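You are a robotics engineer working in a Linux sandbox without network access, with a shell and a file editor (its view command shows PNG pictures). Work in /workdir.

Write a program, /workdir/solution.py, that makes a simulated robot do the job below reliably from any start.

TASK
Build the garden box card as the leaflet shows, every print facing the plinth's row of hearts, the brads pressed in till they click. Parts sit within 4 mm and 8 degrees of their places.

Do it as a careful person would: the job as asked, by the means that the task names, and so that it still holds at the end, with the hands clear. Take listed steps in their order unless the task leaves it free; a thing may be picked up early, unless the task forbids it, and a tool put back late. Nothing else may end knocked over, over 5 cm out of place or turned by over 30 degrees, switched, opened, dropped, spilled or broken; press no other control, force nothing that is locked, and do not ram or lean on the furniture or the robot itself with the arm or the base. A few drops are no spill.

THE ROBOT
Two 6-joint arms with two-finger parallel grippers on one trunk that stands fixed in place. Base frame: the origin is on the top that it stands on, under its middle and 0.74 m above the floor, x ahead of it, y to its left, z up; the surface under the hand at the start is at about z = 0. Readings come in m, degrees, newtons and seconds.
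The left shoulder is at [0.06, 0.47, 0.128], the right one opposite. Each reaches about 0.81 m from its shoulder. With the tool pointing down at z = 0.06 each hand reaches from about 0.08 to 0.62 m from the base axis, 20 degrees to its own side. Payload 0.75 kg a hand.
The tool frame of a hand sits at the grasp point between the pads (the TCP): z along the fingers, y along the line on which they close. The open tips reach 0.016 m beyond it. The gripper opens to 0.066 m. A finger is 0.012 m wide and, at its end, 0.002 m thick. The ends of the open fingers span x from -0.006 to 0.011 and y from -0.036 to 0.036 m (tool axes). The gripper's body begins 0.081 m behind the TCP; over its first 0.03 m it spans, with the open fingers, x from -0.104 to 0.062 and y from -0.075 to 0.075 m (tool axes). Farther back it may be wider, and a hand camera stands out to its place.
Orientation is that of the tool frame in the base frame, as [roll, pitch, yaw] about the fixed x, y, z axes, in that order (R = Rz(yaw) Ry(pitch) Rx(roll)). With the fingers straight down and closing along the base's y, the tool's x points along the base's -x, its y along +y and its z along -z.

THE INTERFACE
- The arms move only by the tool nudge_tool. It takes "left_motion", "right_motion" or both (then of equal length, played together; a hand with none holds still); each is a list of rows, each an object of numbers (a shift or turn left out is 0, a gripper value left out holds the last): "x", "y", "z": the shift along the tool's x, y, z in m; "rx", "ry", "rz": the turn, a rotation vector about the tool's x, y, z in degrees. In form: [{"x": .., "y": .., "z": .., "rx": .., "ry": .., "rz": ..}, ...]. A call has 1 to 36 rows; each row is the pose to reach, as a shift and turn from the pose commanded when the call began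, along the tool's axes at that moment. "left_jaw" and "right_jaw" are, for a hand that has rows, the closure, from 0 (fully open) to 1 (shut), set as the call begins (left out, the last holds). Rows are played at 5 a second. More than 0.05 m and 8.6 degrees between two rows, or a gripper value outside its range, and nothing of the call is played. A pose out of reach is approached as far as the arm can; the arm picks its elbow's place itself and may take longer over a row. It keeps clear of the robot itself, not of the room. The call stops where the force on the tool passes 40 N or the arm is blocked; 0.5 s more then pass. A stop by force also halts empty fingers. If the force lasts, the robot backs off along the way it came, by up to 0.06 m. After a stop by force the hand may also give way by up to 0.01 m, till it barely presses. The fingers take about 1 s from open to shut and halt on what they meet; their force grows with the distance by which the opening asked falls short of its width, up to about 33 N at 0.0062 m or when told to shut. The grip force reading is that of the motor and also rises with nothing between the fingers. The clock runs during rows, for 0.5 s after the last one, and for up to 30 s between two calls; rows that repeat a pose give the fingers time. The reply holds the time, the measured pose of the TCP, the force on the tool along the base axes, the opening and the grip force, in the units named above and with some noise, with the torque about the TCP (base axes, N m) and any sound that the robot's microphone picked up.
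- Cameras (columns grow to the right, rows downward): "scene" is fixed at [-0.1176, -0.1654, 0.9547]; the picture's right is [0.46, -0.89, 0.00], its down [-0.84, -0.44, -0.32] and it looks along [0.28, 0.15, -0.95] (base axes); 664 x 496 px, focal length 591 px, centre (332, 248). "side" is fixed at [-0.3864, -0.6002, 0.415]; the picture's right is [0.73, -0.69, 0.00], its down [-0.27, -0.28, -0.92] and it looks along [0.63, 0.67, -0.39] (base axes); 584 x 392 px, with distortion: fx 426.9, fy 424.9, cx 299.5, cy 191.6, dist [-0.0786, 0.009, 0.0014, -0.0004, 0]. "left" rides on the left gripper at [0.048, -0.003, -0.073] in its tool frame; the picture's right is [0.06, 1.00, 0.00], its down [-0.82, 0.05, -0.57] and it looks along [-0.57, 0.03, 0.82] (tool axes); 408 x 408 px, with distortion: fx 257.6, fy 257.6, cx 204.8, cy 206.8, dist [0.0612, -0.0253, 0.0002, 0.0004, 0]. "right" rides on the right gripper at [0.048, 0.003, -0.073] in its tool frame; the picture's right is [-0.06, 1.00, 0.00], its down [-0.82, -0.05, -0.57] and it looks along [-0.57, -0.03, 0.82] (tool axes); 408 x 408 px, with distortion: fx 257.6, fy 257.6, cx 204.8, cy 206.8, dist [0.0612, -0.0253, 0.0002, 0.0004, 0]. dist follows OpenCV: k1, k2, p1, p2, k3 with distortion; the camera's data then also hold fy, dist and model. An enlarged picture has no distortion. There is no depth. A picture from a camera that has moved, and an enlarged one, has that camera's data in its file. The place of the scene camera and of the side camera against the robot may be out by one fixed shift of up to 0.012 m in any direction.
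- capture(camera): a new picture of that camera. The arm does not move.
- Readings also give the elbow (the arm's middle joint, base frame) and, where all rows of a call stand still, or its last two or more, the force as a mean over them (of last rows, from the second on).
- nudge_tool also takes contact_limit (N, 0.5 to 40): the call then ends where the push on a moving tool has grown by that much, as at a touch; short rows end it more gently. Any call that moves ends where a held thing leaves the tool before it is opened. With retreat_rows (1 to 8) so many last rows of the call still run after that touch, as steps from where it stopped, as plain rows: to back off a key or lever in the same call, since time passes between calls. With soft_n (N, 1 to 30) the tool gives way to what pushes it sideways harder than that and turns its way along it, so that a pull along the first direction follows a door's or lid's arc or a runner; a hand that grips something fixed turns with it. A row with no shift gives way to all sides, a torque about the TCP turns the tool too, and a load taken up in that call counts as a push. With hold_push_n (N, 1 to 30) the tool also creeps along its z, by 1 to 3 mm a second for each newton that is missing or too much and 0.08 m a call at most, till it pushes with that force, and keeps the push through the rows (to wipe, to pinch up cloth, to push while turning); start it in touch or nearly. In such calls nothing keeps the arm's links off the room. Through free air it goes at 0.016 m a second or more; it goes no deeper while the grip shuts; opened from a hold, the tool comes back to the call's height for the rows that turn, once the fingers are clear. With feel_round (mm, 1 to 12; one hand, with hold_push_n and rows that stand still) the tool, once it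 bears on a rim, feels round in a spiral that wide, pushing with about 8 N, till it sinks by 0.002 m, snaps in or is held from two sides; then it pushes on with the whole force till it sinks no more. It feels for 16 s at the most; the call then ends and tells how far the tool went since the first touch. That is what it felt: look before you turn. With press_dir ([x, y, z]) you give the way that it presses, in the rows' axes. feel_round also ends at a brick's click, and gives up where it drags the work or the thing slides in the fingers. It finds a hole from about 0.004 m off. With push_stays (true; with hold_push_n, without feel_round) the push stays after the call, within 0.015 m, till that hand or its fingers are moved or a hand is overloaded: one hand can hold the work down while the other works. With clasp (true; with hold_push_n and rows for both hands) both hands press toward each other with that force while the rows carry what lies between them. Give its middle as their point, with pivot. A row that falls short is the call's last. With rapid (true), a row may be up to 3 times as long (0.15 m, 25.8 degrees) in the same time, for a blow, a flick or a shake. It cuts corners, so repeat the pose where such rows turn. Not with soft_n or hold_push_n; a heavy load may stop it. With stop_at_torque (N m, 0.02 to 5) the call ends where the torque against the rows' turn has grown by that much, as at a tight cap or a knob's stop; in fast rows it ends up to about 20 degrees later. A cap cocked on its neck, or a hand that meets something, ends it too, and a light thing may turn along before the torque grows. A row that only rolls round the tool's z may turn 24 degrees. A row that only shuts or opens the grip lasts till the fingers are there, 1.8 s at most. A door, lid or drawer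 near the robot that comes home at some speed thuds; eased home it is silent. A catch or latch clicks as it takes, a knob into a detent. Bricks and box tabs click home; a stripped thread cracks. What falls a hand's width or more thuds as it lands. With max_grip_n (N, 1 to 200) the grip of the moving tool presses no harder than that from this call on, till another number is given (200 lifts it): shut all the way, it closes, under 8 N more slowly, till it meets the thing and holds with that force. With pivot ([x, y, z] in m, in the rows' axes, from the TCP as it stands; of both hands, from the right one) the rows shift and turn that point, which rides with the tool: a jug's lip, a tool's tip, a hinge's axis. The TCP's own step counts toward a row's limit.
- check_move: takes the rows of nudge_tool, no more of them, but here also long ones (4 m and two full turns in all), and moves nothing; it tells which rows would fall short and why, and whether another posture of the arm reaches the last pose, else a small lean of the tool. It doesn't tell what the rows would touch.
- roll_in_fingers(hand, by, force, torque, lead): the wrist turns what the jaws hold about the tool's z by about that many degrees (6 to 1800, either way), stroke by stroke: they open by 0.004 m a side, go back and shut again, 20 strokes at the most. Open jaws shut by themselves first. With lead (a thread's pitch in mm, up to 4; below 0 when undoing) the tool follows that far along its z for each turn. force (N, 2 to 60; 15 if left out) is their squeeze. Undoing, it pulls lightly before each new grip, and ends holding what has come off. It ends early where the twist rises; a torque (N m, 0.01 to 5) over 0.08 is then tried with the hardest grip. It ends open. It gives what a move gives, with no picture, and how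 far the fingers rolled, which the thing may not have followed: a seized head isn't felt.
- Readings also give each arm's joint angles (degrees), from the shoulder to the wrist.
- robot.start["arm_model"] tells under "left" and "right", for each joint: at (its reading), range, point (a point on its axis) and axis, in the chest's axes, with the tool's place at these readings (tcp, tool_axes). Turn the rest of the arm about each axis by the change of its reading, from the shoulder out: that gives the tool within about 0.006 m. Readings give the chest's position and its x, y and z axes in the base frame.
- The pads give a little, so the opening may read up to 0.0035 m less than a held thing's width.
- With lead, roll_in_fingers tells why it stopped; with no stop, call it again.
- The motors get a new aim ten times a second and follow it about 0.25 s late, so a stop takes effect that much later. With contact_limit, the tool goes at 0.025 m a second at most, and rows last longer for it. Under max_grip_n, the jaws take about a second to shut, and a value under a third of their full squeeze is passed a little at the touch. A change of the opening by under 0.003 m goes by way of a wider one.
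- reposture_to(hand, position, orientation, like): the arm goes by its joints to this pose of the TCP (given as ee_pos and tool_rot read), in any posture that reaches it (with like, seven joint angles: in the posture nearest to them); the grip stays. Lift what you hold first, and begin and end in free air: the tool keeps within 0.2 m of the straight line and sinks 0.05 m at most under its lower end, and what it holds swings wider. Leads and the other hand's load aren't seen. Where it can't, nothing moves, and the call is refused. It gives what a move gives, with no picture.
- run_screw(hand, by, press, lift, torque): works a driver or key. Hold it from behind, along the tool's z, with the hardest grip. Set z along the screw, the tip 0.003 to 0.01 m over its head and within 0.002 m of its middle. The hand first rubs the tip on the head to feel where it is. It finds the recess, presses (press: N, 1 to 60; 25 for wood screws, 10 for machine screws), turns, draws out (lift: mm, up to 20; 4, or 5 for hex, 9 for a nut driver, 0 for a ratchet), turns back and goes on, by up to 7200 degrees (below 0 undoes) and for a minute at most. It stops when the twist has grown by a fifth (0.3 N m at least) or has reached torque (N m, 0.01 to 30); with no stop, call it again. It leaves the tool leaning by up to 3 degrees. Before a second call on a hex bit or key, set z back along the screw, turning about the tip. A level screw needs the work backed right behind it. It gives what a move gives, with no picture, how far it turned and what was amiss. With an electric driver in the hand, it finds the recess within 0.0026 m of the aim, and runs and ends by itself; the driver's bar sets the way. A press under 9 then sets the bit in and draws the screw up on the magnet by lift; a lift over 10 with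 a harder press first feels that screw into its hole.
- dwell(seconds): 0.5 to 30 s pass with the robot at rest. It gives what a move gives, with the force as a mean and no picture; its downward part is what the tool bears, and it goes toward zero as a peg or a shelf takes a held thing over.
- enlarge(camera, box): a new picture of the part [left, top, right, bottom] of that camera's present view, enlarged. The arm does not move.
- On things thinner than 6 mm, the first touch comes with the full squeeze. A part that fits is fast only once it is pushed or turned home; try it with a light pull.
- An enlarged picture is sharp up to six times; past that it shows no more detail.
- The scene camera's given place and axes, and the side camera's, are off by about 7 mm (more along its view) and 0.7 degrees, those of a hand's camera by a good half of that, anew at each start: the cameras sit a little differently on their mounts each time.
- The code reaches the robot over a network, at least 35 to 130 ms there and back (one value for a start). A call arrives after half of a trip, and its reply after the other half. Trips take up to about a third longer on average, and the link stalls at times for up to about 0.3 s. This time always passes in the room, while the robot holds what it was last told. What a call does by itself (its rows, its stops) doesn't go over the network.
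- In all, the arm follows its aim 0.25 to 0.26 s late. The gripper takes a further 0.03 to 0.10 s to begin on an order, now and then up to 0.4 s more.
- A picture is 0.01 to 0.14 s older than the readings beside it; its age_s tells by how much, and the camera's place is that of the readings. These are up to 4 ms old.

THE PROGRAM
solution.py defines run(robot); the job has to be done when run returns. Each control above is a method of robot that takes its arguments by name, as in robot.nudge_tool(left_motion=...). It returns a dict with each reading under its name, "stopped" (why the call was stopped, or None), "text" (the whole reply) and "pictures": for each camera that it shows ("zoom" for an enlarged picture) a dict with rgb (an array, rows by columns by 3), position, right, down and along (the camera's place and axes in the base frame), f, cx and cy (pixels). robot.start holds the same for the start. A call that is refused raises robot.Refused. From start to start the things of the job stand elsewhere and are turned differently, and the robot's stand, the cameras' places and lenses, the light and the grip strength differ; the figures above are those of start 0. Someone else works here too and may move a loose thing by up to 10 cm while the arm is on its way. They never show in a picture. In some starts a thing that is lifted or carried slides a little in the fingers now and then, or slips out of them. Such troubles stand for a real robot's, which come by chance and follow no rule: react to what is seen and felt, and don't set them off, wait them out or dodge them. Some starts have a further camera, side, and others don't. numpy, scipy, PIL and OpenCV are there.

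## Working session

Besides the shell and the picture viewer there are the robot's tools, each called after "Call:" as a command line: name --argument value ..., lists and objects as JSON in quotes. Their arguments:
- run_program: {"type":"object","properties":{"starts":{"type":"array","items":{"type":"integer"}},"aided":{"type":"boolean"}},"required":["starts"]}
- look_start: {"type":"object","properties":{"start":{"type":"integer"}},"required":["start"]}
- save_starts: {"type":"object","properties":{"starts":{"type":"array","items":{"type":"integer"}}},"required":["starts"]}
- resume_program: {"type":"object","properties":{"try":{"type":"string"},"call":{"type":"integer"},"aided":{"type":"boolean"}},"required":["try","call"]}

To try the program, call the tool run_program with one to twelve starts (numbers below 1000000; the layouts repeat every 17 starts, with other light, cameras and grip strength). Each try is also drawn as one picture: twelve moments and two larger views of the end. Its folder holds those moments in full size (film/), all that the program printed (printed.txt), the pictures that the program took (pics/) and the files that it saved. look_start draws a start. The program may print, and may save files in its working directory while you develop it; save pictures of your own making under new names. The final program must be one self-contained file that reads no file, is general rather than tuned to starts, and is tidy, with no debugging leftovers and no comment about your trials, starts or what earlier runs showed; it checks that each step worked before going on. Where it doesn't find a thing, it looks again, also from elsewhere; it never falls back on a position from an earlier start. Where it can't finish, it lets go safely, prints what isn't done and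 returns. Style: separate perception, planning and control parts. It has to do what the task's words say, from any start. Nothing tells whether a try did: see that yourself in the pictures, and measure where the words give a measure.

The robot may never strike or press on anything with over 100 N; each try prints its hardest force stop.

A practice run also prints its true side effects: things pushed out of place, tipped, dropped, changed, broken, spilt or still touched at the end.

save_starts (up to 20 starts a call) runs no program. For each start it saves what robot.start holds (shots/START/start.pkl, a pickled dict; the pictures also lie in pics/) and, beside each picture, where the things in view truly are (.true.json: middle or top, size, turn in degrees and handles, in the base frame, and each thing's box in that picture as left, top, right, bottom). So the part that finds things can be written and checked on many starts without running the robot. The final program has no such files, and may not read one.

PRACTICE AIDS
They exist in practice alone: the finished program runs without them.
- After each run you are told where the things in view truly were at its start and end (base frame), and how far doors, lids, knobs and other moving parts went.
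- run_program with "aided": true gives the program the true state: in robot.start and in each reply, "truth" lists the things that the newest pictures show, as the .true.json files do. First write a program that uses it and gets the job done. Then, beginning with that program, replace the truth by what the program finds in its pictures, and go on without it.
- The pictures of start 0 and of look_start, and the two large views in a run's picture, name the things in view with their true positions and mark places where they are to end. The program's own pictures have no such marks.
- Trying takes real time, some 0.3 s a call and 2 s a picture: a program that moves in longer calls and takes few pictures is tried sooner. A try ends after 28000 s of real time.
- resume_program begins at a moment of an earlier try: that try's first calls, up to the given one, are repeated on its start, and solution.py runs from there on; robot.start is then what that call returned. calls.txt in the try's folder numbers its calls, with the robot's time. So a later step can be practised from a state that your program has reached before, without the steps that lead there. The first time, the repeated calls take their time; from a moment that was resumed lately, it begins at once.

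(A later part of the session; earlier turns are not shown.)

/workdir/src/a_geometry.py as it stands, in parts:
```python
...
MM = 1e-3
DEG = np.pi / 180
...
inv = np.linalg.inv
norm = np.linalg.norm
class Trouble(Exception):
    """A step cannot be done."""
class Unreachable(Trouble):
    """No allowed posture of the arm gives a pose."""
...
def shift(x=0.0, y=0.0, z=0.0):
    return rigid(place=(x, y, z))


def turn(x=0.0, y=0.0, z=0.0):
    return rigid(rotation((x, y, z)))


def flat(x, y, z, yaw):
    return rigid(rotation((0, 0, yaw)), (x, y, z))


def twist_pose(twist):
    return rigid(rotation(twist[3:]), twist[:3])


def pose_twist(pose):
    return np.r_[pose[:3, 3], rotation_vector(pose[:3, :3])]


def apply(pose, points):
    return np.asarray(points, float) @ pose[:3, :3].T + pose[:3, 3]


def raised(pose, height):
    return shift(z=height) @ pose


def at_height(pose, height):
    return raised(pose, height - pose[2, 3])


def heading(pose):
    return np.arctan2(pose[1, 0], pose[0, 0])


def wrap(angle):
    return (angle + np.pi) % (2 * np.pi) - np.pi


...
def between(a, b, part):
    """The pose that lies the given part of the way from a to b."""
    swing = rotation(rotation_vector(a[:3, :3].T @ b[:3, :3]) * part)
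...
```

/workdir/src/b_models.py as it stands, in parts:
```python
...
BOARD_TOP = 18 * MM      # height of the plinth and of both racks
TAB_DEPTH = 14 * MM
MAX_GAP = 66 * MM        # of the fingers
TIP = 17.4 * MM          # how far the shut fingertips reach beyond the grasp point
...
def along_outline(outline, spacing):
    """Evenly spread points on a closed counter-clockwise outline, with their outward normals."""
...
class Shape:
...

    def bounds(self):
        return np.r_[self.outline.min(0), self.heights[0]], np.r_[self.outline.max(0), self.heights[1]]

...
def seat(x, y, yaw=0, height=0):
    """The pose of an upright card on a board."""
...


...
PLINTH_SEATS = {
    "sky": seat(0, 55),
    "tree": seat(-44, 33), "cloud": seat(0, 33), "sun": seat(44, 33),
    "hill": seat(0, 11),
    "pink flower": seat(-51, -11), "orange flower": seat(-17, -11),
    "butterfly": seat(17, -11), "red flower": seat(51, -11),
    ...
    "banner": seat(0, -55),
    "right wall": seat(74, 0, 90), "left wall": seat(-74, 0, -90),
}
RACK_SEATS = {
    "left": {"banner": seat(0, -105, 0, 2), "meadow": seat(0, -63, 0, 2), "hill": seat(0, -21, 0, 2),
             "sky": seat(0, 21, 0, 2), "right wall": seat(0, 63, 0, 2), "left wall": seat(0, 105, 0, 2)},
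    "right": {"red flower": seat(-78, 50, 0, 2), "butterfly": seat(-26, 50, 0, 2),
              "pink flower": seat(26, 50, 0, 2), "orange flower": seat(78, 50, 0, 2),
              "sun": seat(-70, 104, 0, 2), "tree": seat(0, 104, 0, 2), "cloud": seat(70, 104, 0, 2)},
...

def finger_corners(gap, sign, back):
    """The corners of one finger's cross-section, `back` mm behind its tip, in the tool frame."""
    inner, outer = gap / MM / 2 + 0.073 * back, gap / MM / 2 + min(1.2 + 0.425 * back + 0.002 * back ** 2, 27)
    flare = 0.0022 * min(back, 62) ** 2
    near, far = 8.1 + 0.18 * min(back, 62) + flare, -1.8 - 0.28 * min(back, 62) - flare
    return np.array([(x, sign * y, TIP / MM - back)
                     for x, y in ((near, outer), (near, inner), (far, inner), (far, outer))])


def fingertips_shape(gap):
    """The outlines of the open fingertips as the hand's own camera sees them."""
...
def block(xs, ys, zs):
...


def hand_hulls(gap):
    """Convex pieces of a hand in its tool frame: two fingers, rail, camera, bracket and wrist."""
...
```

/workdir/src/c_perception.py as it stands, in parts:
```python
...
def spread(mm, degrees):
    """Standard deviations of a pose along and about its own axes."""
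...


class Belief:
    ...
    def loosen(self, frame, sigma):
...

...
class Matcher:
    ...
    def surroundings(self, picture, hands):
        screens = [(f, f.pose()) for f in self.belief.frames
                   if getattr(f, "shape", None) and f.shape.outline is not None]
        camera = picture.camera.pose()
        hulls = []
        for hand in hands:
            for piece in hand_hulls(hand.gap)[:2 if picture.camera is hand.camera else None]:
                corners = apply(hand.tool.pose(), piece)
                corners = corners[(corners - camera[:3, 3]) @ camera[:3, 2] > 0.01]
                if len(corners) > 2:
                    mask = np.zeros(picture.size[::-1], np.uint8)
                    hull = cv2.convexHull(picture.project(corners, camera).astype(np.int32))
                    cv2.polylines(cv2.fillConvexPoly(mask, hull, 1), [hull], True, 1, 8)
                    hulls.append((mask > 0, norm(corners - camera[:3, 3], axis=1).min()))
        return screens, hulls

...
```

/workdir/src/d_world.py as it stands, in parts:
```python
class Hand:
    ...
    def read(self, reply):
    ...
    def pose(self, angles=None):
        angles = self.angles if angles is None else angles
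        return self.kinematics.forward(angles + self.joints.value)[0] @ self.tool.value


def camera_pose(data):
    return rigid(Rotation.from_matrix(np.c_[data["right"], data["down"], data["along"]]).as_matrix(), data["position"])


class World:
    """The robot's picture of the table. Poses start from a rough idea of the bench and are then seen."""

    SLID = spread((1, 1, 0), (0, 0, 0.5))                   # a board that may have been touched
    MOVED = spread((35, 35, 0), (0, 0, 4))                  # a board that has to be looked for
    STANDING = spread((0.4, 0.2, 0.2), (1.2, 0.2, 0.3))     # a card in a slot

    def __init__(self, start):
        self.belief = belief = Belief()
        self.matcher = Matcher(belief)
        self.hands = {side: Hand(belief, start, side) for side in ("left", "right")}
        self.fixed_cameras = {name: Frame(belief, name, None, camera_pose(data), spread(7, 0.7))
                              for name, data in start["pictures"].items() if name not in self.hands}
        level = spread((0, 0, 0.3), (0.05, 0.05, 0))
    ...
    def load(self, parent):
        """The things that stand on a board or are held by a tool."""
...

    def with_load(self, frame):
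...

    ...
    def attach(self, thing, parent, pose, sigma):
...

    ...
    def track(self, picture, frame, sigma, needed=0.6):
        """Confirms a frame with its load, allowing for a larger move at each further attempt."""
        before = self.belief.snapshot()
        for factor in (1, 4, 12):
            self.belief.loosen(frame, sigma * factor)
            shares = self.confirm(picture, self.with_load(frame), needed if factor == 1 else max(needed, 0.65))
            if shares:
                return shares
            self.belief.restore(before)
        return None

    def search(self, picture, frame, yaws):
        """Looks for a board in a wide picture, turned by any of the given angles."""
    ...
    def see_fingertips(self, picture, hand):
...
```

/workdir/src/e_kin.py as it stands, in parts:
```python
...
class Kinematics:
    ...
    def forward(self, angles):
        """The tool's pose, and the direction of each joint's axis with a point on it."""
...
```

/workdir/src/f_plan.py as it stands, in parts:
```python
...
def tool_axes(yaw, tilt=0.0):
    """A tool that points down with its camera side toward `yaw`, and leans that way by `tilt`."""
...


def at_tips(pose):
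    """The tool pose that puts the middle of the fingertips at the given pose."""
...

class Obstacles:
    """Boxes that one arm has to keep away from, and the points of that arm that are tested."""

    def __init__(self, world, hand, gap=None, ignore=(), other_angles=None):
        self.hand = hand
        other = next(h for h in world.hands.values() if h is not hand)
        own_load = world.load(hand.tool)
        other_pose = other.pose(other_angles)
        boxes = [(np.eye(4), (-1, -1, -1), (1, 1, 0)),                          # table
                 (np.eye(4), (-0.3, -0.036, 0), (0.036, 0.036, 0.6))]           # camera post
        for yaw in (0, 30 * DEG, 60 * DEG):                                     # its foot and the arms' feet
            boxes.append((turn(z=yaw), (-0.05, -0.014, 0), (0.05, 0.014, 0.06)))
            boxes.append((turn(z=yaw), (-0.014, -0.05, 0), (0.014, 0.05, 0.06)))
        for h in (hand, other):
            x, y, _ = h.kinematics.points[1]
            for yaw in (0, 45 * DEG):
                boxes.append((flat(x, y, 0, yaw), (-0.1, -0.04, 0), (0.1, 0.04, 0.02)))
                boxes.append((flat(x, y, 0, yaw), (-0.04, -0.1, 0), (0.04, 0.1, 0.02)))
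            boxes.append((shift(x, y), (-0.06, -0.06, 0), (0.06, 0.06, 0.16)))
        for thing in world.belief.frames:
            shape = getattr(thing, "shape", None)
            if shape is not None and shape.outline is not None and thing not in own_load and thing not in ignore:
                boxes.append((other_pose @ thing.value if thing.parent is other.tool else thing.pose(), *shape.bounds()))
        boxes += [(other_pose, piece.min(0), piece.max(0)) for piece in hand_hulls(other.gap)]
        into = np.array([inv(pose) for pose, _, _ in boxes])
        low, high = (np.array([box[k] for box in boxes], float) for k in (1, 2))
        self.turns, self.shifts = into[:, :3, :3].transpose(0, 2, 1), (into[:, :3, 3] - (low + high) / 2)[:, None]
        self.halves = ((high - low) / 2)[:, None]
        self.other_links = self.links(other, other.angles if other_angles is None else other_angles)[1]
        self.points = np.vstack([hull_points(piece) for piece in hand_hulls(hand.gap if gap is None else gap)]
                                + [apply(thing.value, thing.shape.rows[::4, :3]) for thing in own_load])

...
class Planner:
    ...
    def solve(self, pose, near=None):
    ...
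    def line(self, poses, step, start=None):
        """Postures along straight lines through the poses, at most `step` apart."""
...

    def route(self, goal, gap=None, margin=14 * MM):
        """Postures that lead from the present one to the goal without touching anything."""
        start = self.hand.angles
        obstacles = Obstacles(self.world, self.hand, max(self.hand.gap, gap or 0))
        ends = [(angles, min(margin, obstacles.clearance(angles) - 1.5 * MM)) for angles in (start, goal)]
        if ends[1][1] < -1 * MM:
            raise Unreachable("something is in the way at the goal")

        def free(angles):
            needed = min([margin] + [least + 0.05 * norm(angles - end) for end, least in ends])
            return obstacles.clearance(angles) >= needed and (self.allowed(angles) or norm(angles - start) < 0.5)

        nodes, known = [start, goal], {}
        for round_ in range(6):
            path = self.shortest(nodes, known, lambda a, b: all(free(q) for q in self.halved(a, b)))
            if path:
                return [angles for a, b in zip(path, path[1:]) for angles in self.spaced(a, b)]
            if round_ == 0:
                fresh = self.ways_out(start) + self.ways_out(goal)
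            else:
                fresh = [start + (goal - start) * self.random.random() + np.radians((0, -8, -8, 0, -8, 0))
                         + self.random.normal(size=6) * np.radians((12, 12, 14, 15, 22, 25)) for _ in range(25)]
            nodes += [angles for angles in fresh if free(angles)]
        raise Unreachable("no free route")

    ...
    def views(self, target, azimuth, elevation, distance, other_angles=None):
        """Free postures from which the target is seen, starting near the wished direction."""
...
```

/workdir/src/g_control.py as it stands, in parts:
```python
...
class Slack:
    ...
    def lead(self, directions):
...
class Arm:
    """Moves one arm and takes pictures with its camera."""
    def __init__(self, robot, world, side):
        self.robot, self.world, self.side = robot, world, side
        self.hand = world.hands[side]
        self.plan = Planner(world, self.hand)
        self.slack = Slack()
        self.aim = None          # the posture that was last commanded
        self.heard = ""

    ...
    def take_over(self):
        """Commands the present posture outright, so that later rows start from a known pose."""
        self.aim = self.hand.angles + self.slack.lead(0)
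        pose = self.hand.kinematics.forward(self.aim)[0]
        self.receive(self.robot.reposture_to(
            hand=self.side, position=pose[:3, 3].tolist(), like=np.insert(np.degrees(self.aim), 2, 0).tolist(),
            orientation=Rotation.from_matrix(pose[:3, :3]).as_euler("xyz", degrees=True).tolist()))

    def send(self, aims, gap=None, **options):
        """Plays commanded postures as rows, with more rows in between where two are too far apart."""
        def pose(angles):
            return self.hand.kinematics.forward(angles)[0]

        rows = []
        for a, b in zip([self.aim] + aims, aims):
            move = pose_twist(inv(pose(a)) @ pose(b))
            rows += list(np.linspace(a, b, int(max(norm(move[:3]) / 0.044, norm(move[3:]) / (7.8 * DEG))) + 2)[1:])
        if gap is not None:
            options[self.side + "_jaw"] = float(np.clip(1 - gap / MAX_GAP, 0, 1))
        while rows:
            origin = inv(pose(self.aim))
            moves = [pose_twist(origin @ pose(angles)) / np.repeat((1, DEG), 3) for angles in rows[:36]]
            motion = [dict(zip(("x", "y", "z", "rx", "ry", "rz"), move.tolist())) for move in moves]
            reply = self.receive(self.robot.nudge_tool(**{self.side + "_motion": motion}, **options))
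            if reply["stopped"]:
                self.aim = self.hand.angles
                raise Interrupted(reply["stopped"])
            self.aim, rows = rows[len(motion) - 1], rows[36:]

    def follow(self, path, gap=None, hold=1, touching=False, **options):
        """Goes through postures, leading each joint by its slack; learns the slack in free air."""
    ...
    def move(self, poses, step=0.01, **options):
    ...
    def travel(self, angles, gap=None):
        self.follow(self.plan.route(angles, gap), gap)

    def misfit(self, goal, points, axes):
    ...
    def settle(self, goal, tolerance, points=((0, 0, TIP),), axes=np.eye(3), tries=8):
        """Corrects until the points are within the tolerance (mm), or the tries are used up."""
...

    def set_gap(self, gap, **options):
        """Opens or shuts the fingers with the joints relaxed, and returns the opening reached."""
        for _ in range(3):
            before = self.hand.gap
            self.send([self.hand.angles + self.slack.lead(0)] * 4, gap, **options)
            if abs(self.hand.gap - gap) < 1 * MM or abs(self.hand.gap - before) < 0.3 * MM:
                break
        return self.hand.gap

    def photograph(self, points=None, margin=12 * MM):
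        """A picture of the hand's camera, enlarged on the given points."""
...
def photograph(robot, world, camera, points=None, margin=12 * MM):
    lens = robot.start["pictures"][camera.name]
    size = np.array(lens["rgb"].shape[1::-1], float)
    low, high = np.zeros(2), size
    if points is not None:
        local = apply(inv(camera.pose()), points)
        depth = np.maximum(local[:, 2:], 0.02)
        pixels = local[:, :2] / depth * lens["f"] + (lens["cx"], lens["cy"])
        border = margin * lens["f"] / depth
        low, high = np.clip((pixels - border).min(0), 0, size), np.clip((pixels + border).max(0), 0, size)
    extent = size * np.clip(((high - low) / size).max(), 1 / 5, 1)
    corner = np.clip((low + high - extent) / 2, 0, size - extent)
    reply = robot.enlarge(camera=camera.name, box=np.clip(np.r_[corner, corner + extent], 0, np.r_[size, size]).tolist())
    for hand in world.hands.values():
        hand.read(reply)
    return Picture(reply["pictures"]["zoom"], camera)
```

```bash
cd /workdir; head -30 runs/010_start2/calls.txt | cut -c1-250; cat runs/011_start9/pics/005_zoom.json; python3 -c "
import pickle,json
s=pickle.load(open('shots/3/start.pkl','rb'))
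print(s.keys()); print(s['text'][:1500]); print(s['pictures'].keys(), s['pictures']['left'].keys())
print(json.dumps(s['arm_model']['left']))
"; ls shots/3 shots/3/pics; cat shots/3/pics/*scene.true.json | head -c 3000
```

```text
1 0.8 s reposture_to
2 1.6 s reposture_to
3 5.3 s nudge_tool
4 9.2 s nudge_tool
5 14.7 s nudge_tool
6 14.8 s enlarge
7 19.6 s nudge_tool
8 19.7 s enlarge
9 25.4 s nudge_tool
10 25.5 s enlarge
11 31.6 s nudge_tool
12 36.2 s nudge_tool
13 36.4 s enlarge
14 41.2 s nudge_tool
15 41.4 s enlarge
16 46.8 s nudge_tool
17 46.9 s enlarge
18 53.0 s nudge_tool
19 54.9 s nudge_tool
20 55.8 s nudge_tool
21 55.9 s enlarge
22 57.5 s nudge_tool
23 59.6 s nudge_tool
24 59.7 s enlarge
25 63.2 s nudge_tool
26 65.9 s nudge_tool
27 68.0 s nudge_tool
28 68.2 s enlarge
29 69.2 s nudge_tool
30 71.7 s nudge_tool
{"position": [0.1857, 0.0496, 0.2195], "right": [0.0579, 0.9983, -0.0046], "down": [0.8185, -0.0448, 0.5728], "along": [0.5717, -0.0369, -0.8197], "f": 410.5, "cx": 205.3, "cy": 322.0, "age_s": 0.037}dict_keys(['stopped', 'text', 'time_s', 'left_ee_pos', 'left_tool_rot', 'left_force', 'left_ft_torque', 'left_finger_gap', 'left_gripper_force', 'left_joint angles', 'left_elbow', 'right_ee_pos', 'right_tool_rot', 'right_force', 'right_ft_torque', 'right_finger_gap', 'right_gripper_force', 'right_joint angles', 'right_elbow', 'chest position', 'chest axes', 'pictures', 'arm_model'])
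time_s: 0.0
left_ee_pos: [0.3515, 0.0256, 0.2129]
left_tool_rot: [179.3, -0.5, 179.7]
left_force: [-0.3, 0.8, -0.2]
left_ft_torque: [-0.01, -0.02, 0.01]
left_finger_gap: 0.0659
left_gripper_force: 0.1
left_joint angles: [56.7, 49.2, 0.0, 14.4, 0.1, 117.3, 56.4]
left_elbow: [0.2062, 0.248, 0.2789]
right_ee_pos: [0.3329, -0.2529, 0.261]
right_tool_rot: [-179.4, -0.6, -179.9]
right_force: [0.2, -0.2, -0.6]
right_ft_torque: [0.0, 0.0, 0.01]
right_finger_gap: 0.0659
right_gripper_force: 0.1
right_joint angles: [38.5, -1.2, 0.0, 85.2, -0.1, 96.8, 38.4]
right_elbow: [0.1019, -0.4369, 0.4291]
chest position: [-0.0001, 0.0001, 0.128]
chest axes: [[1.0, 0.0, 0.0], [0.0, 1.0, 0.0], [0.0, 0.0, 1.0]]
dict_keys(['scene', 'right', 'left', 'side']) dict_keys(['position', 'right', 'down', 'along', 'f', 'cx', 'cy', 'fy', 'dist', 'model', 'age_s', 'rgb'])
{"at": [56.7, 49.15, 0.0, 14.44, 0.12, 117.3, 56.4], "range": [[-175.0, 175.0], [-104.0, 70.0], [0.0, 0.0], [2.0, 178.0], [-175.0, 175.0], [-105.0, 126.0], [-175.0, 175.0]], "point": [[0.06, 0.47, -0.048], [0.06, 0.47, 0.0], [0.06, 0.47, 0.0], [0.206, 0.2478, 0.1512], [0.3043, 0.098, 0.2402], [0.3535, 0.0232, 0.2846], [0.3524, 0.0244, 0.1799]], "axis": [[0.0, 0.0, -1.0], [0.8358, 0.549, 0.0], [0.0, 0.0, 0.0], [0.8358, 0.549, 0.0], [-0.4917, 0.7486, -0.4448], [0.8363, 0.5482, -0.0019], [0.0101, -0.0121, 0.9999]], "slides": [false, false, false, false, false, false, false], "tcp": [0.3515, 0.0256, 0.0849], "tool_axes": [[-0.9999, 0.0053, 0.0094], [0.0054, 0.9999, 0.012], [-0.0093, 0.0121, -0.9999]]}
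shots/3:
pics
start.pkl

shots/3/pics:
000_left.json
000_left.png
000_left.true.json
000_right.json
000_right.png
000_right.true.json
000_scene.json
000_scene.png
000_scene.true.json
000_side.json
000_side.png
000_side.true.json
{"time_s": 0.0, "things": [{"name": "slotted plinth", "centre": [0.173, 0.005, 0.009], "size": [0.164, 0.136, 0.018], "yaw": -13.0, "tilt": 0, "foot_top_z": [0.0, 0.018], "box": [274, 181, 397, 315]}, {"name": "sky panel", "centre": [0.17, 0.265, 0.065], "size": [0.132, 0.002, 0.118], "yaw": -90.0, "tilt": 2, "foot_top_z": [0.006, 0.124], "box": [84, 220, 202, 242]}, {"name": "tree cut-out", "centre": [0.25, -0.266, 0.057], "size": [0.042, 0.002, 0.101], "yaw": -88.0, "tilt": 2, "foot_top_z": [0.006, 0.107], "box": [519, 185, 555, 203]}, {"name": "cloud cut-out", "centre": [0.252, -0.335, 0.058], "size": [0.036, 0.002, 0.103], "yaw": -88.0, "tilt": 2, "foot_top_z": [0.006, 0.109], "box": [567, 185, 607, 203]}, {"name": "sun cut-out", "centre": [0.247, -0.196, 0.062], "size": [0.034, 0.002, 0.111], "yaw": -88.0, "tilt": 2, "foot_top_z": [0.006, 0.117], "box": [470, 183, 503, 203]}, {"name": "hill strip", "centre": [0.129, 0.265, 0.038], "size": [0.132, 0.002, 0.064], "yaw": -90.0, "tilt": 0, "foot_top_z": [0.006, 0.07], "box": [102, 260, 199, 270]}, {"name": "pink flower cut-out", "centre": [0.197, -0.294, 0.041], "size": [0.027, 0.002, 0.07], "yaw": -88.0, "tilt": 0, "foot_top_z": [0.006, 0.076], "box": [538, 229, 565, 240]}, {"name": "orange flower cut-out", "centre": [0.199, -0.346, 0.044], "size": [0.027, 0.002, 0.076], "yaw": -88.0, "tilt": 0, "foot_top_z": [0.006, 0.082], "box": [575, 229, 605, 241]}, {"name": "butterfly cut-out", "centre": [0.195, -0.242, 0.047], "size": [0.03, 0.002, 0.081], "yaw": -88.0, "tilt": 0, "foot_top_z": [0.006, 0.087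], "box": [502, 227, 532, 240]}, {"name": "red flower cut-out", "centre": [0.193, -0.19, 0.039], "size": [0.027, 0.002, 0.066], "yaw": -88.0, "tilt": 0, "foot_top_z": [0.006, 0.073], "box": [466, 229, 489, 240]}, {"name": "meadow strip", "centre": [0.087, 0.265, 0.028], "size": [0.132, 0.002, 0.043], "yaw": -90.0, "tilt": 0, "foot_top_z": [0.006, 0.049], "box": [99, 291, 197, 300]}, {"name": "hello banner", "centre": [0.045, 0.265, 0.022], "size": [0.112, 0.002, 0.032], "yaw": -90.0, "tilt": 0, "foot_top_z": [0.006, 0.038], "box": [105, 323, 185, 329]}, {"name": "dotted side wall", "centre": [0.213, 0.265, 0.071], "size": [0.116, 0.002, 0.13], "yaw": -90.0, "tilt": 0, "foot_top_z": [0.006, 0.136], "box": [110, 187, 199, 213]}, {"name": "dotted side wall", "centre": [0.255, 0.265, 0.071], "size": [0.116, 0.002, 0.13], "yaw": -90.0, "tilt": 0, "foot_top_z": [0.006, 0.136], "box": [150, 160, 201, 185]}, {"name": "roof strip", "centre": [0.11, -0.271, 0.03], "size": [0.168, 0.052, 0.003], "yaw": -88.0, "tilt": 0, "foot_top_z": [0.028, 0.031], "box": [471, 279, 594, 317]}, {"name": "pink brad", "centre": [0.09, -0.119, 0.009], "size": [0.018, 0.018, 0.018], "yaw": 135.0, "tilt": 0, "foot_top_z": [0.0, 0.018], "box": [414, 302, 428, 315]}]}
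```

```bash
cd /workdir; python3 - <<'EOF'
import re
def sub(f,a,b,n=1):
    s=open(f).read(); assert a in s,(f,a); open(f,'w').write(s.replace(a,b) if n==0 else s.replace(a,b,n))
sub('src/c_perception.py','''            for piece in hand_hulls(hand.gap)[:2 if picture.camera is hand.camera else None]:
                corners = apply(hand.tool.pose(), piece)
''','''            for corners in hand.hulls()[:2 if picture.camera is hand.camera else None]:
''')
sub('src/d_world.py','''@ self.tool.value


def camera_pose''','''@ self.tool.value

    def hulls(self):
        """Convex pieces of the hand and the arm in the base frame, the two fingers first."""
        pose, _, joints = self.kinematics.forward(self.angles + self.joints.value)
        cube = block(*[(-0.028, 0.028)] * 3)
        return [apply(pose, piece) for piece in hand_hulls(self.gap)] \\
            + [np.r_[joints[a] + cube, joints[b] + cube] for a, b in ((1, 2), (2, 4))]


def camera_pose''')
sub('src/g_control.py','''        rows = []
        for a, b in zip''','''        if self.aim is None:
            self.take_over()
        rows = []
        for a, b in zip''')
sub('src/g_control.py','''                self.aim = self.hand.angles
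                raise''','''                self.aim = None
                raise''')
sub('src/g_control.py','''    for hand in world.hands.values():
        hand.read(reply)
    return Picture''','''    for hand in world.hands.values():
        if hand.side + "_ee_pos" in reply:
            hand.read(reply)
    return Picture''')
sub('src/b_models.py','''    def bounds(self):''','''    def top(self, x):
        points = along_outline(self.outline, 0.5 * MM)[0]
        return points[abs(points[:, 0] - x) < 1 * MM, 1].max()

    def bounds(self):''')
EOF
cat > src/f2_grips.py <<'EOF'


def finger_room(tool, gap, things):
    """The least distance between the fingers and the edges of the given things."""
    if not things:
        return np.inf
    points = apply(inv(tool), np.vstack([apply(thing.pose(), thing.shape.rows[:, :3]) for thing in things]))
    back = (TIP - points[:, 2]) / MM
    near, far, _, outer = finger_section(gap, np.clip(back, 0, 86))
    x, y = points[:, 0] / MM, abs(points[:, 1]) / MM
    outside = np.c_[np.maximum(x - near, far - x), y - outer, -back]
    return (norm(np.maximum(outside, 0), axis=1) + np.minimum(outside.max(1), 0)).min() * MM


def card_grips(card):
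    """Tool poses in a card's frame that pinch its upper edge, each with a cost."""
    reach = card.outline[:, 0].max()
    spots = (0,) if card.tab < 20 else (0, -8, 8) if card.top(0) > 110 * MM else (0, -31, 31, -44, 44, -56, 56)
    for x, depth, tilt, yaw in itertools.product(spots, (13, 9), (0, 10, 20, 30, 40, -10), (0, np.pi)):
        if abs(x) * MM < reach - 7 * MM:
            height = max(card.top(x * MM) - depth * MM, 7 * MM)
            pose = turn(x=-90 * DEG) @ shift(x * MM, 0, height) @ at_tips(tool_axes(yaw, tilt * DEG))
            yield (x / 40) ** 2 + (tilt / 30) ** 2 + (13 - depth) / 4, pose


class CardPlan:
    """How one arm takes a card and seats it: the grip, the seat, and how early it has to let go."""

    OPEN, RELEASED = 12 * MM, 6 * MM     # the fingers' opening round the card before and after

    def __init__(self, planner, card):
        world = planner.world
        seats = [PLINTH_SEATS[card.name]]
        if card.name.endswith("wall"):
            seats.append(seats[0] @ turn(y=np.pi))
        around = {board: [t for t in world.load(board) if t is not card] for board in (card.parent, world.plinth)}
        options = []
        for (cost, grip), seat_pose in itertools.product(card_grips(card.shape), seats):
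            source, goal = card.pose() @ grip, world.plinth.pose() @ seat_pose @ grip
            try:
                postures = [planner.solve(pose) for pose in (source, raised(source, 0.03), goal, raised(goal, 0.04))]
            except Unreachable:
                continue
            room = finger_room(source, self.OPEN, around[card.parent])
            early = next((h for h in np.arange(0, 9) * MM
                          if finger_room(raised(goal, h), self.RELEASED, around[world.plinth]) > 0), 12 * MM)
            cost += sum(map(planner.strain, postures)) / 4 + early / MM + max(0, 4 - room / MM) ** 2
            options.append((cost, grip, seat_pose, min(early, 7 * MM), postures))
        obstacles = Obstacles(world, planner.hand, self.OPEN, world.with_load(card.parent) + world.with_load(world.plinth),
                              alone=True)
        for _, self.grip, self.seat, self.early, postures in sorted(options, key=lambda option: option[0]):
            if min(map(obstacles.clearance, postures)) > 5 * MM:
                return
        raise Unreachable("no grip on the " + card.name + " suits both its place and its seat")


def floor_gap(pose, world, discs):
    """How far the plinth at the given pose is from the other things on the table."""
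    rim = apply(pose, np.c_[along_outline(world.plinth.shape.outline, 10 * MM)[0], np.zeros(60)])
    gaps = [norm(rim[:, :2], axis=1).min() - 0.052, -apply(inv(world.easel.pose()), rim)[:, 1].max() - 3 * MM]
    for frame, points in [(rack, rim) for rack in world.racks.values()] + [(None, discs)] * (len(discs) > 0):
        shape = (frame or world.plinth).shape
        outside = abs(apply(inv(frame.pose() if frame else pose), points)[:, :2]) - shape.outline.max(0)
        distance = (norm(np.maximum(outside, 0), axis=1) + np.minimum(outside.max(1), 0)).min()
        gaps.append(distance - (0 if frame else 12 * MM))
    return min(gaps)


def plinth_slide(world, goal, discs):
    """Poses that slide the plinth to the goal, turning it where there is most room; and that room."""
    start = flat(*world.plinth.pose()[:2, 3], BOARD_TOP, heading(world.plinth.pose()))
    swing = wrap(heading(goal) - heading(start))
    allowance = max(0.0, 6 * MM - floor_gap(start, world, discs))
    best = (-np.inf, 0.0, [])
    for x, y in itertools.product(np.arange(0.15, 0.221, 0.01), np.arange(0.0, 0.091, 0.01)):
        turning = [flat(x, y, BOARD_TOP, heading(start) + swing * part) for part in np.linspace(0, 1, 19)]
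        room = min([floor_gap(between(start, turning[0], 0.5), world, discs) + allowance]
                   + [floor_gap(pose, world, discs) for pose in turning + [between(turning[-1], goal, 0.5), goal]])
        way = norm(start[:2, 3] - (x, y)) + norm(goal[:2, 3] - (x, y))
        best = max(best, (min(room, 12 * MM) - 0.03 * way, room, turning[::3] + [goal]), key=lambda item: item[0])
    return best[2], best[1]
EOF
python3 - <<'EOF'
def sub(f,a,b,n=1):
    s=open(f).read(); assert a in s,(f,a); open(f,'w').write(s.replace(a,b) if n==0 else s.replace(a,b,n))
import os; os.chdir('/workdir')
sub('src/b_models.py','''def finger_corners(gap, sign, back):
    """The corners of one finger's cross-section, `back` mm behind its tip, in the tool frame."""
    inner, outer = gap / MM / 2 + 0.073 * back, gap / MM / 2 + min(1.2 + 0.425 * back + 0.002 * back ** 2, 27)
    flare = 0.0022 * min(back, 62) ** 2
    near, far = 8.1 + 0.18 * min(back, 62) + flare, -1.8 - 0.28 * min(back, 62) - flare
    return''','''def finger_section(gap, back):
    """A finger `back` mm behind its tip: its two limits in the tool's x, and its inner and outer y."""
    half, widening = gap / MM / 2, np.minimum(back, 62)
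    flare = 0.0022 * widening ** 2
    return (8.1 + 0.18 * widening + flare, -1.8 - 0.28 * widening - flare,
            half + 0.073 * back, half + np.minimum(1.2 + 0.425 * back + 0.002 * back ** 2, 27))


def finger_corners(gap, sign, back):
    near, far, inner, outer = finger_section(gap, back)
    return''')
sub('src/f_plan.py','ignore=(), other_angles=None):','ignore=(), other_angles=None, alone=False):')
sub('src/f_plan.py','''        other_pose = other.pose(other_angles)
''','''        other_pose = raised(other.pose(other_angles), 10 if alone else 0)
''')
sub('src/f_plan.py','''if other_angles is None else other_angles)[1]
''','''if other_angles is None else other_angles)[1] + 10 * alone
''')
EOF
cat > build.sh <<'EOF'
#!/bin/bash
# usage: build.sh [dev-file]
cd /workdir; cat src/a_geometry.py <(echo; echo) src/b_models.py <(echo; echo) src/c_perception.py src/d_world.py src/d2_*.py <(echo; echo) src/e_kin.py src/f_plan.py src/f2_*.py src/f3_*.py <(echo; echo) src/g_control.py <(echo; echo) src/h_job.py $@ > ${OUT:-solution.py}
EOF
chmod +x build.sh; touch src/d2_brads.py src/f3_brads.py src/h_job.py; head -3 src/d_world.py | cat -A | head -3; head -3 src/b_models.py; tail -3 src/a_geometry.py; head -3 src/f_plan.py
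```

```text
class Hand:$
    """What is known of one arm: its joint errors, where its tool and camera are, and its opening."""$
$
# ======================================================================================
# Models of the things (sizes in millimetres)
# ======================================================================================
    return rigid(a[:3, :3] @ swing, a[:3, 3] + (b[:3, 3] - a[:3, 3]) * part)


def hull_points(corners, spacing=12 * MM):
    """Points along all short connections of a convex piece's corners."""
    points = [corners]
```

```bash
cd /workdir; cat > build.py <<'EOF'
import sys,re,glob
out=sys.argv[1];files=sorted(glob.glob('src/*.py'),key=lambda f:f.replace('_','0_',1) if f[5]=='_' else f)+sys.argv[2:]
s='\n\n\n'.join(t for t in (open(f).read().strip('\n') for f in files) if t)+'\n'
open(out,'w').write(s)
EOF
rm build.sh
python3 - <<'EOF'
def sub(f,a,b,n=1):
    s=open(f).read(); assert a in s,(f,a); open(f,'w').write(s.replace(a,b) if n==0 else s.replace(a,b,n))
sub('src/d_world.py','for factor in (1, 4, 12):','for factor in (0, 3, 12):')
sub('src/d_world.py','needed if factor == 1 else','needed if factor == 0 else')
sub('src/f_plan.py','''    def route(self, goal, gap=None, margin=14 * MM):
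        """Postures that lead from the present one to the goal without touching anything."""
        start = self.hand.angles
        obstacles = Obstacles(self.world, self.hand, max(self.hand.gap, gap or 0))
''','''    def clear_above(self, pose, gap, least):
        """The lowest pose straight above the given one from which the hand can travel freely."""
        obstacles, found = Obstacles(self.world, self.hand, gap), raised(pose, least)
        for height in np.arange(least, 0.13, 0.01):
            try:
                clearance = obstacles.clearance(self.solve(raised(pose, height)))
            except Unreachable:
                break
            found = raised(pose, height)
            if clearance > 12 * MM:
                break
        return found

    def route(self, goal, gap, margin=14 * MM):
        """Postures that lead from the present one to the goal without touching anything."""
        start = self.hand.angles
        obstacles = Obstacles(self.world, self.hand, gap)
''')
sub('src/g_control.py','''        self.follow(self.plan.route(angles, gap), gap)
''','''        """Goes to a posture by a free route; the fingers open on the way only if they have room."""
        widest = max(self.hand.gap, gap or 0)
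        if gap is None or Obstacles(self.world, self.hand, widest).clearance(self.hand.angles) > 8 * MM:
            self.follow(self.plan.route(angles, widest), gap)
        else:
            self.follow(self.plan.route(angles, self.hand.gap))
            self.set_gap(gap)

    def approach(self, pose, gap, height):
        """Travels to the given height above a pose, coming down the last part on a straight line."""
        self.travel(self.plan.solve(self.plan.clear_above(pose, gap or self.hand.gap, height)), gap)
        self.move([raised(pose, height)])

    def rise(self, least, step=0.008):
        self.move([self.plan.clear_above(self.hand.pose(), self.hand.gap, least)], step, hold=0)

    def visit(self, target, azimuth, elevation, distance, other_angles=None, count=3):
        """Goes to one viewing posture after another, and pauses at each."""
        for angles in itertools.islice(self.plan.views(target, azimuth, elevation, distance, other_angles), count):
            try:
                if abs(angles - self.hand.angles).max() > 2 * DEG or self.hand.gap < MAX_GAP - 2 * MM:
                    self.travel(angles, MAX_GAP)
            except Unreachable:
                continue
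            yield
''')
EOF
cat > src/h_job.py <<'EOF'
# ======================================================================================
# The job
# ======================================================================================

WORK_PLACE = flat(0.185, 0.06, BOARD_TOP, -90 * DEG)      # where both arms reach every slot of the plinth


class Lost(Trouble):
    """A thing is not where it was believed to be."""

    def __init__(self, thing):
        super().__init__("the " + thing.name + " is not where it was")
        self.thing = thing


def corners_of(*things):
    return np.vstack([apply(thing.pose(), thing.shape.corners()) for thing in things])


class Lookout:
    """Takes the pictures that keep the world up to date, and looks for what is missing."""

    def __init__(self, robot, world, arms):
        self.robot, self.world, self.arms = robot, world, arms

    def park(self, arm, ahead=0.24):
        """Takes a hand out of the way, high up on its own side."""
        sign = arm.hand.sign
        arm.travel(arm.plan.solve(shift(ahead, 0.27 * sign, 0.27) @ tool_axes(100 * DEG * sign, 10 * DEG)))

    def free_arms(self, place):
        arms = [arm for arm in self.arms.values() if not self.world.load(arm.hand.tool)]
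        return sorted(arms, key=lambda arm: -arm.hand.sign * (place[1] - 0.03))

    def wide_pictures(self, points, margin):
        """Pictures of a region: from the fixed cameras, then from the hands, from ever new sides."""
        place = points.mean(0)
        for camera in self.world.fixed_cameras.values():
            yield photograph(self.robot, self.world, camera, points, margin)
        for arm in self.arms.values():
            self.park(arm)
        yield photograph(self.robot, self.world, self.world.fixed_cameras["scene"], points, margin)
        for arm, azimuth in itertools.product(self.free_arms(place), (180, 130, 80)):
            for _ in arm.visit(place, azimuth * DEG * arm.hand.sign, 68 * DEG, 0.28, count=1):
                yield arm.photograph()
            self.park(arm)

    def find(self, thing, span, sigma=World.MOVED):
        """Looks for a thing that may have been moved, and turned by up to `span` degrees."""
        self.world.belief.loosen(thing, sigma)
        for picture in self.wide_pictures(corners_of(thing), 2 * sigma[0]):
            if self.world.search(picture, thing, np.arange(-span, span + 1, 8) * DEG):
                return
        raise Trouble("the " + thing.name + " cannot be found")

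    def see(self, arm, board, held=None, needed=0.6):
        """Measures a board, and a part held near it, with one picture of a hand's camera."""
        world = self.world
        picture = arm.photograph(corners_of(*world.with_load(board), *[held] * bool(held)), 8 * MM)
        shares = world.track(picture, board, World.SLID, needed)
        if not shares:
            raise Lost(board)
        if held:
            shares.update(world.track(picture, held, World.SLIPPED * bool(held.parent is not arm.hand.tool), needed) or {})
        return shares

    def see_from(self, arm, board, azimuth, elevation, distance):
        for _ in arm.visit(corners_of(*self.world.with_load(board)).mean(0), azimuth, elevation, distance, count=2):
            try:
                return self.see(arm, board)
            except Lost:
                continue
        raise Lost(board)

    def insist(self, step, *arguments):
        """Repeats a step after looking for a board that it has lost."""
        for _ in range(3):
            try:
                return step(*arguments)
            except Lost as lost:
                self.find(lost.thing, 24, World.MOVED * 1.4)
        return step(*arguments)

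    def calibrate(self, arm):
        """Learns where the camera sits from the fingertips, and the joints' errors from the plinth."""
        hand = arm.hand
        for azimuth, elevation in ((110, 52), (180, 72), (40, 72)):
            self.insist(self.see_from, arm, self.world.plinth, azimuth * DEG * hand.sign, elevation * DEG, 0.21)
            hand.fingertips.shape = fingertips_shape(hand.gap)
            self.world.see_fingertips(arm.photograph(apply(hand.pose(), hand.fingertips.shape.rows[:, :3]), 8 * MM), hand)
        self.park(arm)

    def survey(self):
        world = self.world
        for arm in self.arms.values():
            self.park(arm)
        self.find(world.plinth, 180, 0 * World.MOVED + spread((20, 20, 0), 0))
        for thing in (*world.racks.values(), world.easel):
            self.find(thing, 8, spread((15, 15, 0), 0))
        for arm in self.arms.values():
            self.calibrate(arm)


class Builder:
    """The steps of the leaflet."""

    def __init__(self, robot):
        self.world = World(robot.start)
        self.arms = {side: Arm(robot, self.world, side) for side in self.world.hands}
        self.lookout = Lookout(robot, self.world, self.arms)
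        self.plans = {}

    def other(self, arm):
        return next(one for one in self.arms.values() if one is not arm)

    # ---- the plinth

    def plinth_grip(self, arm, poses):
        """The tool's pose in the plinth's frame for pinching the wood between two long slots."""
        options = []
        for yaw in (0, np.pi):
            grip = shift(0, -11 * MM, -3 * MM) @ at_tips(tool_axes(yaw))
            try:
                path = arm.plan.line([pose @ grip for pose in poses], 0.02, arm.plan.solve(poses[0] @ grip))
            except Unreachable:
                continue
            options.append((max(map(arm.plan.strain, path)) + 0.3 * abs(path[-1][5]), grip))
        if not options:
            raise Unreachable("the plinth cannot be turned")
        return min(options, key=lambda option: option[0])[1]

    def face_plinth(self):
        """Slides the plinth to the work place, with its hearts toward the robot."""
        world, arm = self.world, self.arms["left"]
        plinth = world.plinth
        for _ in range(4):
            error = pose_twist(inv(WORK_PLACE) @ plinth.pose())
            if norm(error[:2]) < 8 * MM and abs(error[5]) < 4 * DEG:
                return
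            poses, _ = plinth_slide(world, WORK_PLACE, np.zeros((0, 3)))
            grip = self.plinth_grip(arm, [plinth.pose()] + poses)
            arm.approach(plinth.pose() @ grip, 42 * MM, 0.06)
            self.lookout.see(arm, plinth)
            arm.move([raised(plinth.pose() @ grip, 8 * MM)], 8 * MM)
            arm.settle(raised(plinth.pose() @ grip, 5 * MM), (1.5, 0.45, 1), axes=plinth.pose()[:3, :3])
            arm.move([plinth.pose() @ grip], 1.5 * MM, touching=True)
            if abs(arm.set_gap(0) - 39 * MM) < 4 * MM:
                grip = inv(plinth.pose()) @ arm.hand.pose()
                arm.move([at_height(pose, plinth.pose()[2, 3]) @ grip for pose in poses], 5 * MM, touching=True, hold=2)
                reached = arm.hand.pose() @ inv(grip)
                plinth.value = flat(*reached[:2, 3], plinth.pose()[2, 3], heading(reached))
                arm.set_gap(41.6 * MM, rows=8)
            world.belief.loosen(plinth, World.SLID * 3)
            arm.move([raised(arm.hand.pose(), 8 * MM)], 2 * MM, touching=True, hold=0)
            arm.rise(0.04)
            self.lookout.see_from(arm, plinth, 110 * DEG, 55 * DEG, 0.21)
        raise Trouble("the plinth does not come to the work place")

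    # ---- the cards

    def grasp_card(self, arm, card, grip):
        """Pinches a card that stands in a board, after a close look at it."""
        world, board = self.world, card.parent
        arm.approach(card.pose() @ grip, CardPlan.OPEN, 0.03)
        self.lookout.see(arm, board)
        axes = card.pose()[:3, :3]
        arm.move([raised(card.pose() @ grip, 19 * MM)])
        arm.settle(raised(card.pose() @ grip, 17 * MM), (2, 2, 1), axes=axes)
        arm.move([card.pose() @ grip], 5 * MM)
        arm.settle(card.pose() @ grip, (1.2, 1.2, 0.6), axes=axes, tries=4)
        gap = arm.set_gap(0)
        world.belief.loosen(board, World.SLID)
        if not 0.5 * MM < gap < 3.5 * MM:
            arm.set_gap(CardPlan.OPEN)
            arm.rise(0.03)
            raise Lost(board)
        slip = pose_twist(grip @ inv(arm.hand.pose()) @ card.pose()) * (1, 1, 0, 0, 0, 1)
        world.attach(card, arm.hand.tool, inv(grip) @ twist_pose(slip), World.HELD)

    def take_card(self, arm, card):
        rack = card.parent
        self.lookout.see_from(arm, rack, 170 * DEG * arm.hand.sign, 58 * DEG, 0.25)
        self.plans[card] = CardPlan(arm.plan, card)
        self.grasp_card(arm, card, self.plans[card].grip)
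        arm.move([raised(arm.hand.pose(), 18 * MM)], 4 * MM, touching=True, hold=0)
        arm.rise(0.01)

    def watch(self, arm, goal, card):
        """Sends the free hand to where it sees the held card over the plinth; yields at each such post."""
        watcher = self.other(arm)
        azimuth = heading(self.world.plinth.pose()) - (90 + 48 * watcher.hand.sign) * DEG
        target = (self.world.plinth.pose()[:3, 3] + (goal @ card.value)[:3, 3]) / 2 + 0.02 * UP
        return watcher.visit(target, azimuth, 42 * DEG, 0.24, arm.plan.solve(goal))

    def seat_error(self, card, seat_pose):
        """The card's offset from its seat: along the slot, up, across, and the three turns."""
        return pose_twist(inv(self.world.plinth.pose() @ seat_pose) @ card.pose())

    def seat_card(self, arm, card):
        world, plinth, plan = self.world, self.world.plinth, self.plans[card]
        watcher = self.other(arm)

        def goal(height, across=0.0):
            return plinth.pose() @ plan.seat @ shift(0, height, across) @ inv(card.value)

        outward = 0.02 * (np.sign(plan.seat[:2, 3] @ plan.seat[:2, 2]) if card.name.endswith("wall") else 1)
        posts = self.watch(arm, goal(0.03), card)
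        next(posts, None)
        self.lookout.see(watcher, plinth)
        arm.approach(goal(TAB_DEPTH, outward), None, 0.02)
        for across in np.array([0, 0, 0.8, -0.8, 1.6, -1.6]) * MM:
            arm.move([goal(TAB_DEPTH + 8 * MM)], 8 * MM)
            while not self.lookout.see(watcher, plinth, card).get(card.name):
                if next(posts, "none") == "none":
                    raise Trouble("the " + card.name + " cannot be seen in the hand")
            self.lookout.see(arm, plinth, card)
            half = max(card.shape.tab / 2 - 2, 0) * MM
            tab = apply(card.value, [(-half, -TAB_DEPTH, 0), (half, -TAB_DEPTH, 0)])
            arm.move([goal(TAB_DEPTH + 3 * MM, across)], 3 * MM, hold=0)
            arm.settle(goal(TAB_DEPTH + 2 * MM, across), (0.8, 1.0, 0.45), tab, (plinth.pose() @ plan.seat)[:3, :3])
            arm.move([goal(6 * MM, across)], 1.5 * MM, touching=True)
            if self.seat_error(card, plan.seat)[1] < 10 * MM:
                arm.move([goal(plan.early or -1 * MM)], 2 * MM, touching=True)
            world.belief.loosen(plinth, World.SLID)
            world.belief.loosen(card, World.SLIPPED)
            self.lookout.see(watcher, plinth, card)
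            error = self.seat_error(card, plan.seat)
            if error[1] < plan.early + 3.5 * MM and abs(error[0]) < 3 * MM and abs(error[2]) < 3 * MM:
                break
            arm.move([raised(arm.hand.pose(), TAB_DEPTH + 4 * MM - error[1])], 3 * MM, touching=True, hold=0)
        else:
            raise Trouble("the " + card.name + " does not go into its slot")
        arm.set_gap(CardPlan.RELEASED)
        world.attach(card, plinth, plan.seat @ shift(y=max(error[1], 0) / 2), World.STANDING + spread((0, 2.5, 0), (0, 0, 1)))
        arm.move([raised(arm.hand.pose(), 18 * MM)], 5 * MM, touching=True, hold=0)
        arm.rise(0.02)
        self.lookout.see(watcher, plinth)

    def is_seated(self, card):
        error = abs(self.seat_error(card, self.plans[card].seat))
        return card.parent is self.world.plinth and error[:3].max() < 2 * MM and error[3:].max() < 4 * DEG

    def build_card(self, name):
        card = self.world.cards[name]
        arm = self.arms["left" if name in RACK_SEATS["left"] else "right"]
        self.lookout.insist(self.take_card, arm, card)
        self.lookout.insist(self.seat_card, arm, card)
        if not self.is_seated(card):
            print("not seated", name)

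    def steps(self):
        yield "finding the things", self.lookout.survey
        yield "turning the plinth", lambda: self.lookout.insist(self.face_plinth)
        for name in PLINTH_SEATS:
            yield name, lambda name=name: self.build_card(name)


def run(robot):
    builder = Builder(robot)
    steps = list(builder.steps())
    for index, (name, step) in enumerate(steps):
        try:
            step()
        except (Trouble, robot.Refused) as trouble:
            print("Stopped:", trouble)
            print("Not done:", ", ".join(name for name, _ in steps[index:]))
            return
EOF
python3 - <<'EOF'
def sub(f,a,b,n=1):
    s=open(f).read(); assert a in s,(f,a); open(f,'w').write(s.replace(a,b) if n==0 else s.replace(a,b,n))
sub('src/d_world.py','''    STANDING =''','''    HELD = spread((1.5, 1.5, 0.2), (0.5, 0.4, 1.0))         # a card that has just been pinched
    SLIPPED = spread((1, 1, 0), (0, 0, 1.5))                # one that may have slid in the fingers
    STANDING =''')
sub('src/g_control.py','def set_gap(self, gap, **options):','def set_gap(self, gap, rows=4, **options):')
sub('src/g_control.py','self.slack.lead(0)] * 4,','self.slack.lead(0)] * rows,')
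sub('src/b_models.py','''    "right wall": seat(74, 0, 90), "left wall": seat(-74, 0, -90),''','''    "left wall": seat(-74, 0, -90), "right wall": seat(74, 0, 90),''')
sub('src/b_models.py','''"right wall": seat(0, 63, 0, 2), "left wall": seat(0, 105, 0, 2)}''','''"left wall": seat(0, 63, 0, 2), "right wall": seat(0, 105, 0, 2)}''')
sub('src/f2_grips.py','''    rim = apply(pose, np.c_[along_outline(world.plinth.shape.outline, 10 * MM)[0], np.zeros(60)])''','''    rim = apply(pose, np.pad(np.r_[world.plinth.shape.outline, along_outline(world.plinth.shape.outline, 0.01)[0]], ((0, 0), (0, 1))))''')
EOF
python3 build.py /tmp/s.py && python3 -c "exec(open('/tmp/s.py').read())"; grep -n "^# [A-Z]" /tmp/s.py; cat > t15.py <<'EOF'
import json,glob,numpy as np
for s in range(17):
    T={}
    for f in glob.glob(f'shots/{s}/pics/*.true.json'):
        for t in json.load(open(f))['things']: T[(t['name'],tuple(t['centre']))]=t
    print(s,len(T),[(t['centre'],t['tilt']) for t in T.values() if 'brad' in t['name']], set(n for n,_ in T)-{'slotted plinth','sky panel','tree cut-out','cloud cut-out','sun cut-out','hill strip','pink flower cut-out','orange flower cut-out','butterfly cut-out','red flower cut-out','meadow strip','hello banner','dotted side wall','roof strip','pink brad'})
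EOF
python3 t15.py
```

```text
17:# Geometry
104:# Models of the things (sizes in millimetres)
239:# The leaflet's steps in their order. The hearts are on the plinth's -y side.
348:# Perception
798:# Planning
1158:# Control
1320:# The job
0 16 [([0.049, 0.119, 0.009], 0)] set()
1 16 [([0.25, -0.413, 0.009], 0)] set()
2 16 [([0.082, -0.068, 0.009], 0)] set()
3 16 [([0.09, -0.119, 0.009], 0)] set()
4 16 [([-0.003, 0.138, 0.009], 0)] set()
5 16 [([0.298, -0.195, 0.009], 0)] set()
6 16 [([0.293, -0.293, 0.009], 0)] set()
7 16 [([0.222, -0.112, 0.009], 0)] set()
8 16 [([-0.022, -0.175, 0.009], 0)] set()
9 16 [([0.308, -0.121, 0.009], 0)] set()
10 16 [([0.122, -0.111, 0.009], 180)] set()
11 16 [([0.315, -0.163, 0.009], 0)] set()
12 16 [([0.284, -0.395, 0.009], 0)] set()
13 16 [([0.32, -0.121, 0.009], 0)] set()
14 16 [([0.295, -0.349, 0.009], 0)] set()
15 16 [([0.334, -0.326, 0.009], 0)] set()
16 16 [([0.188, -0.083, 0.009], 0)] set()
```

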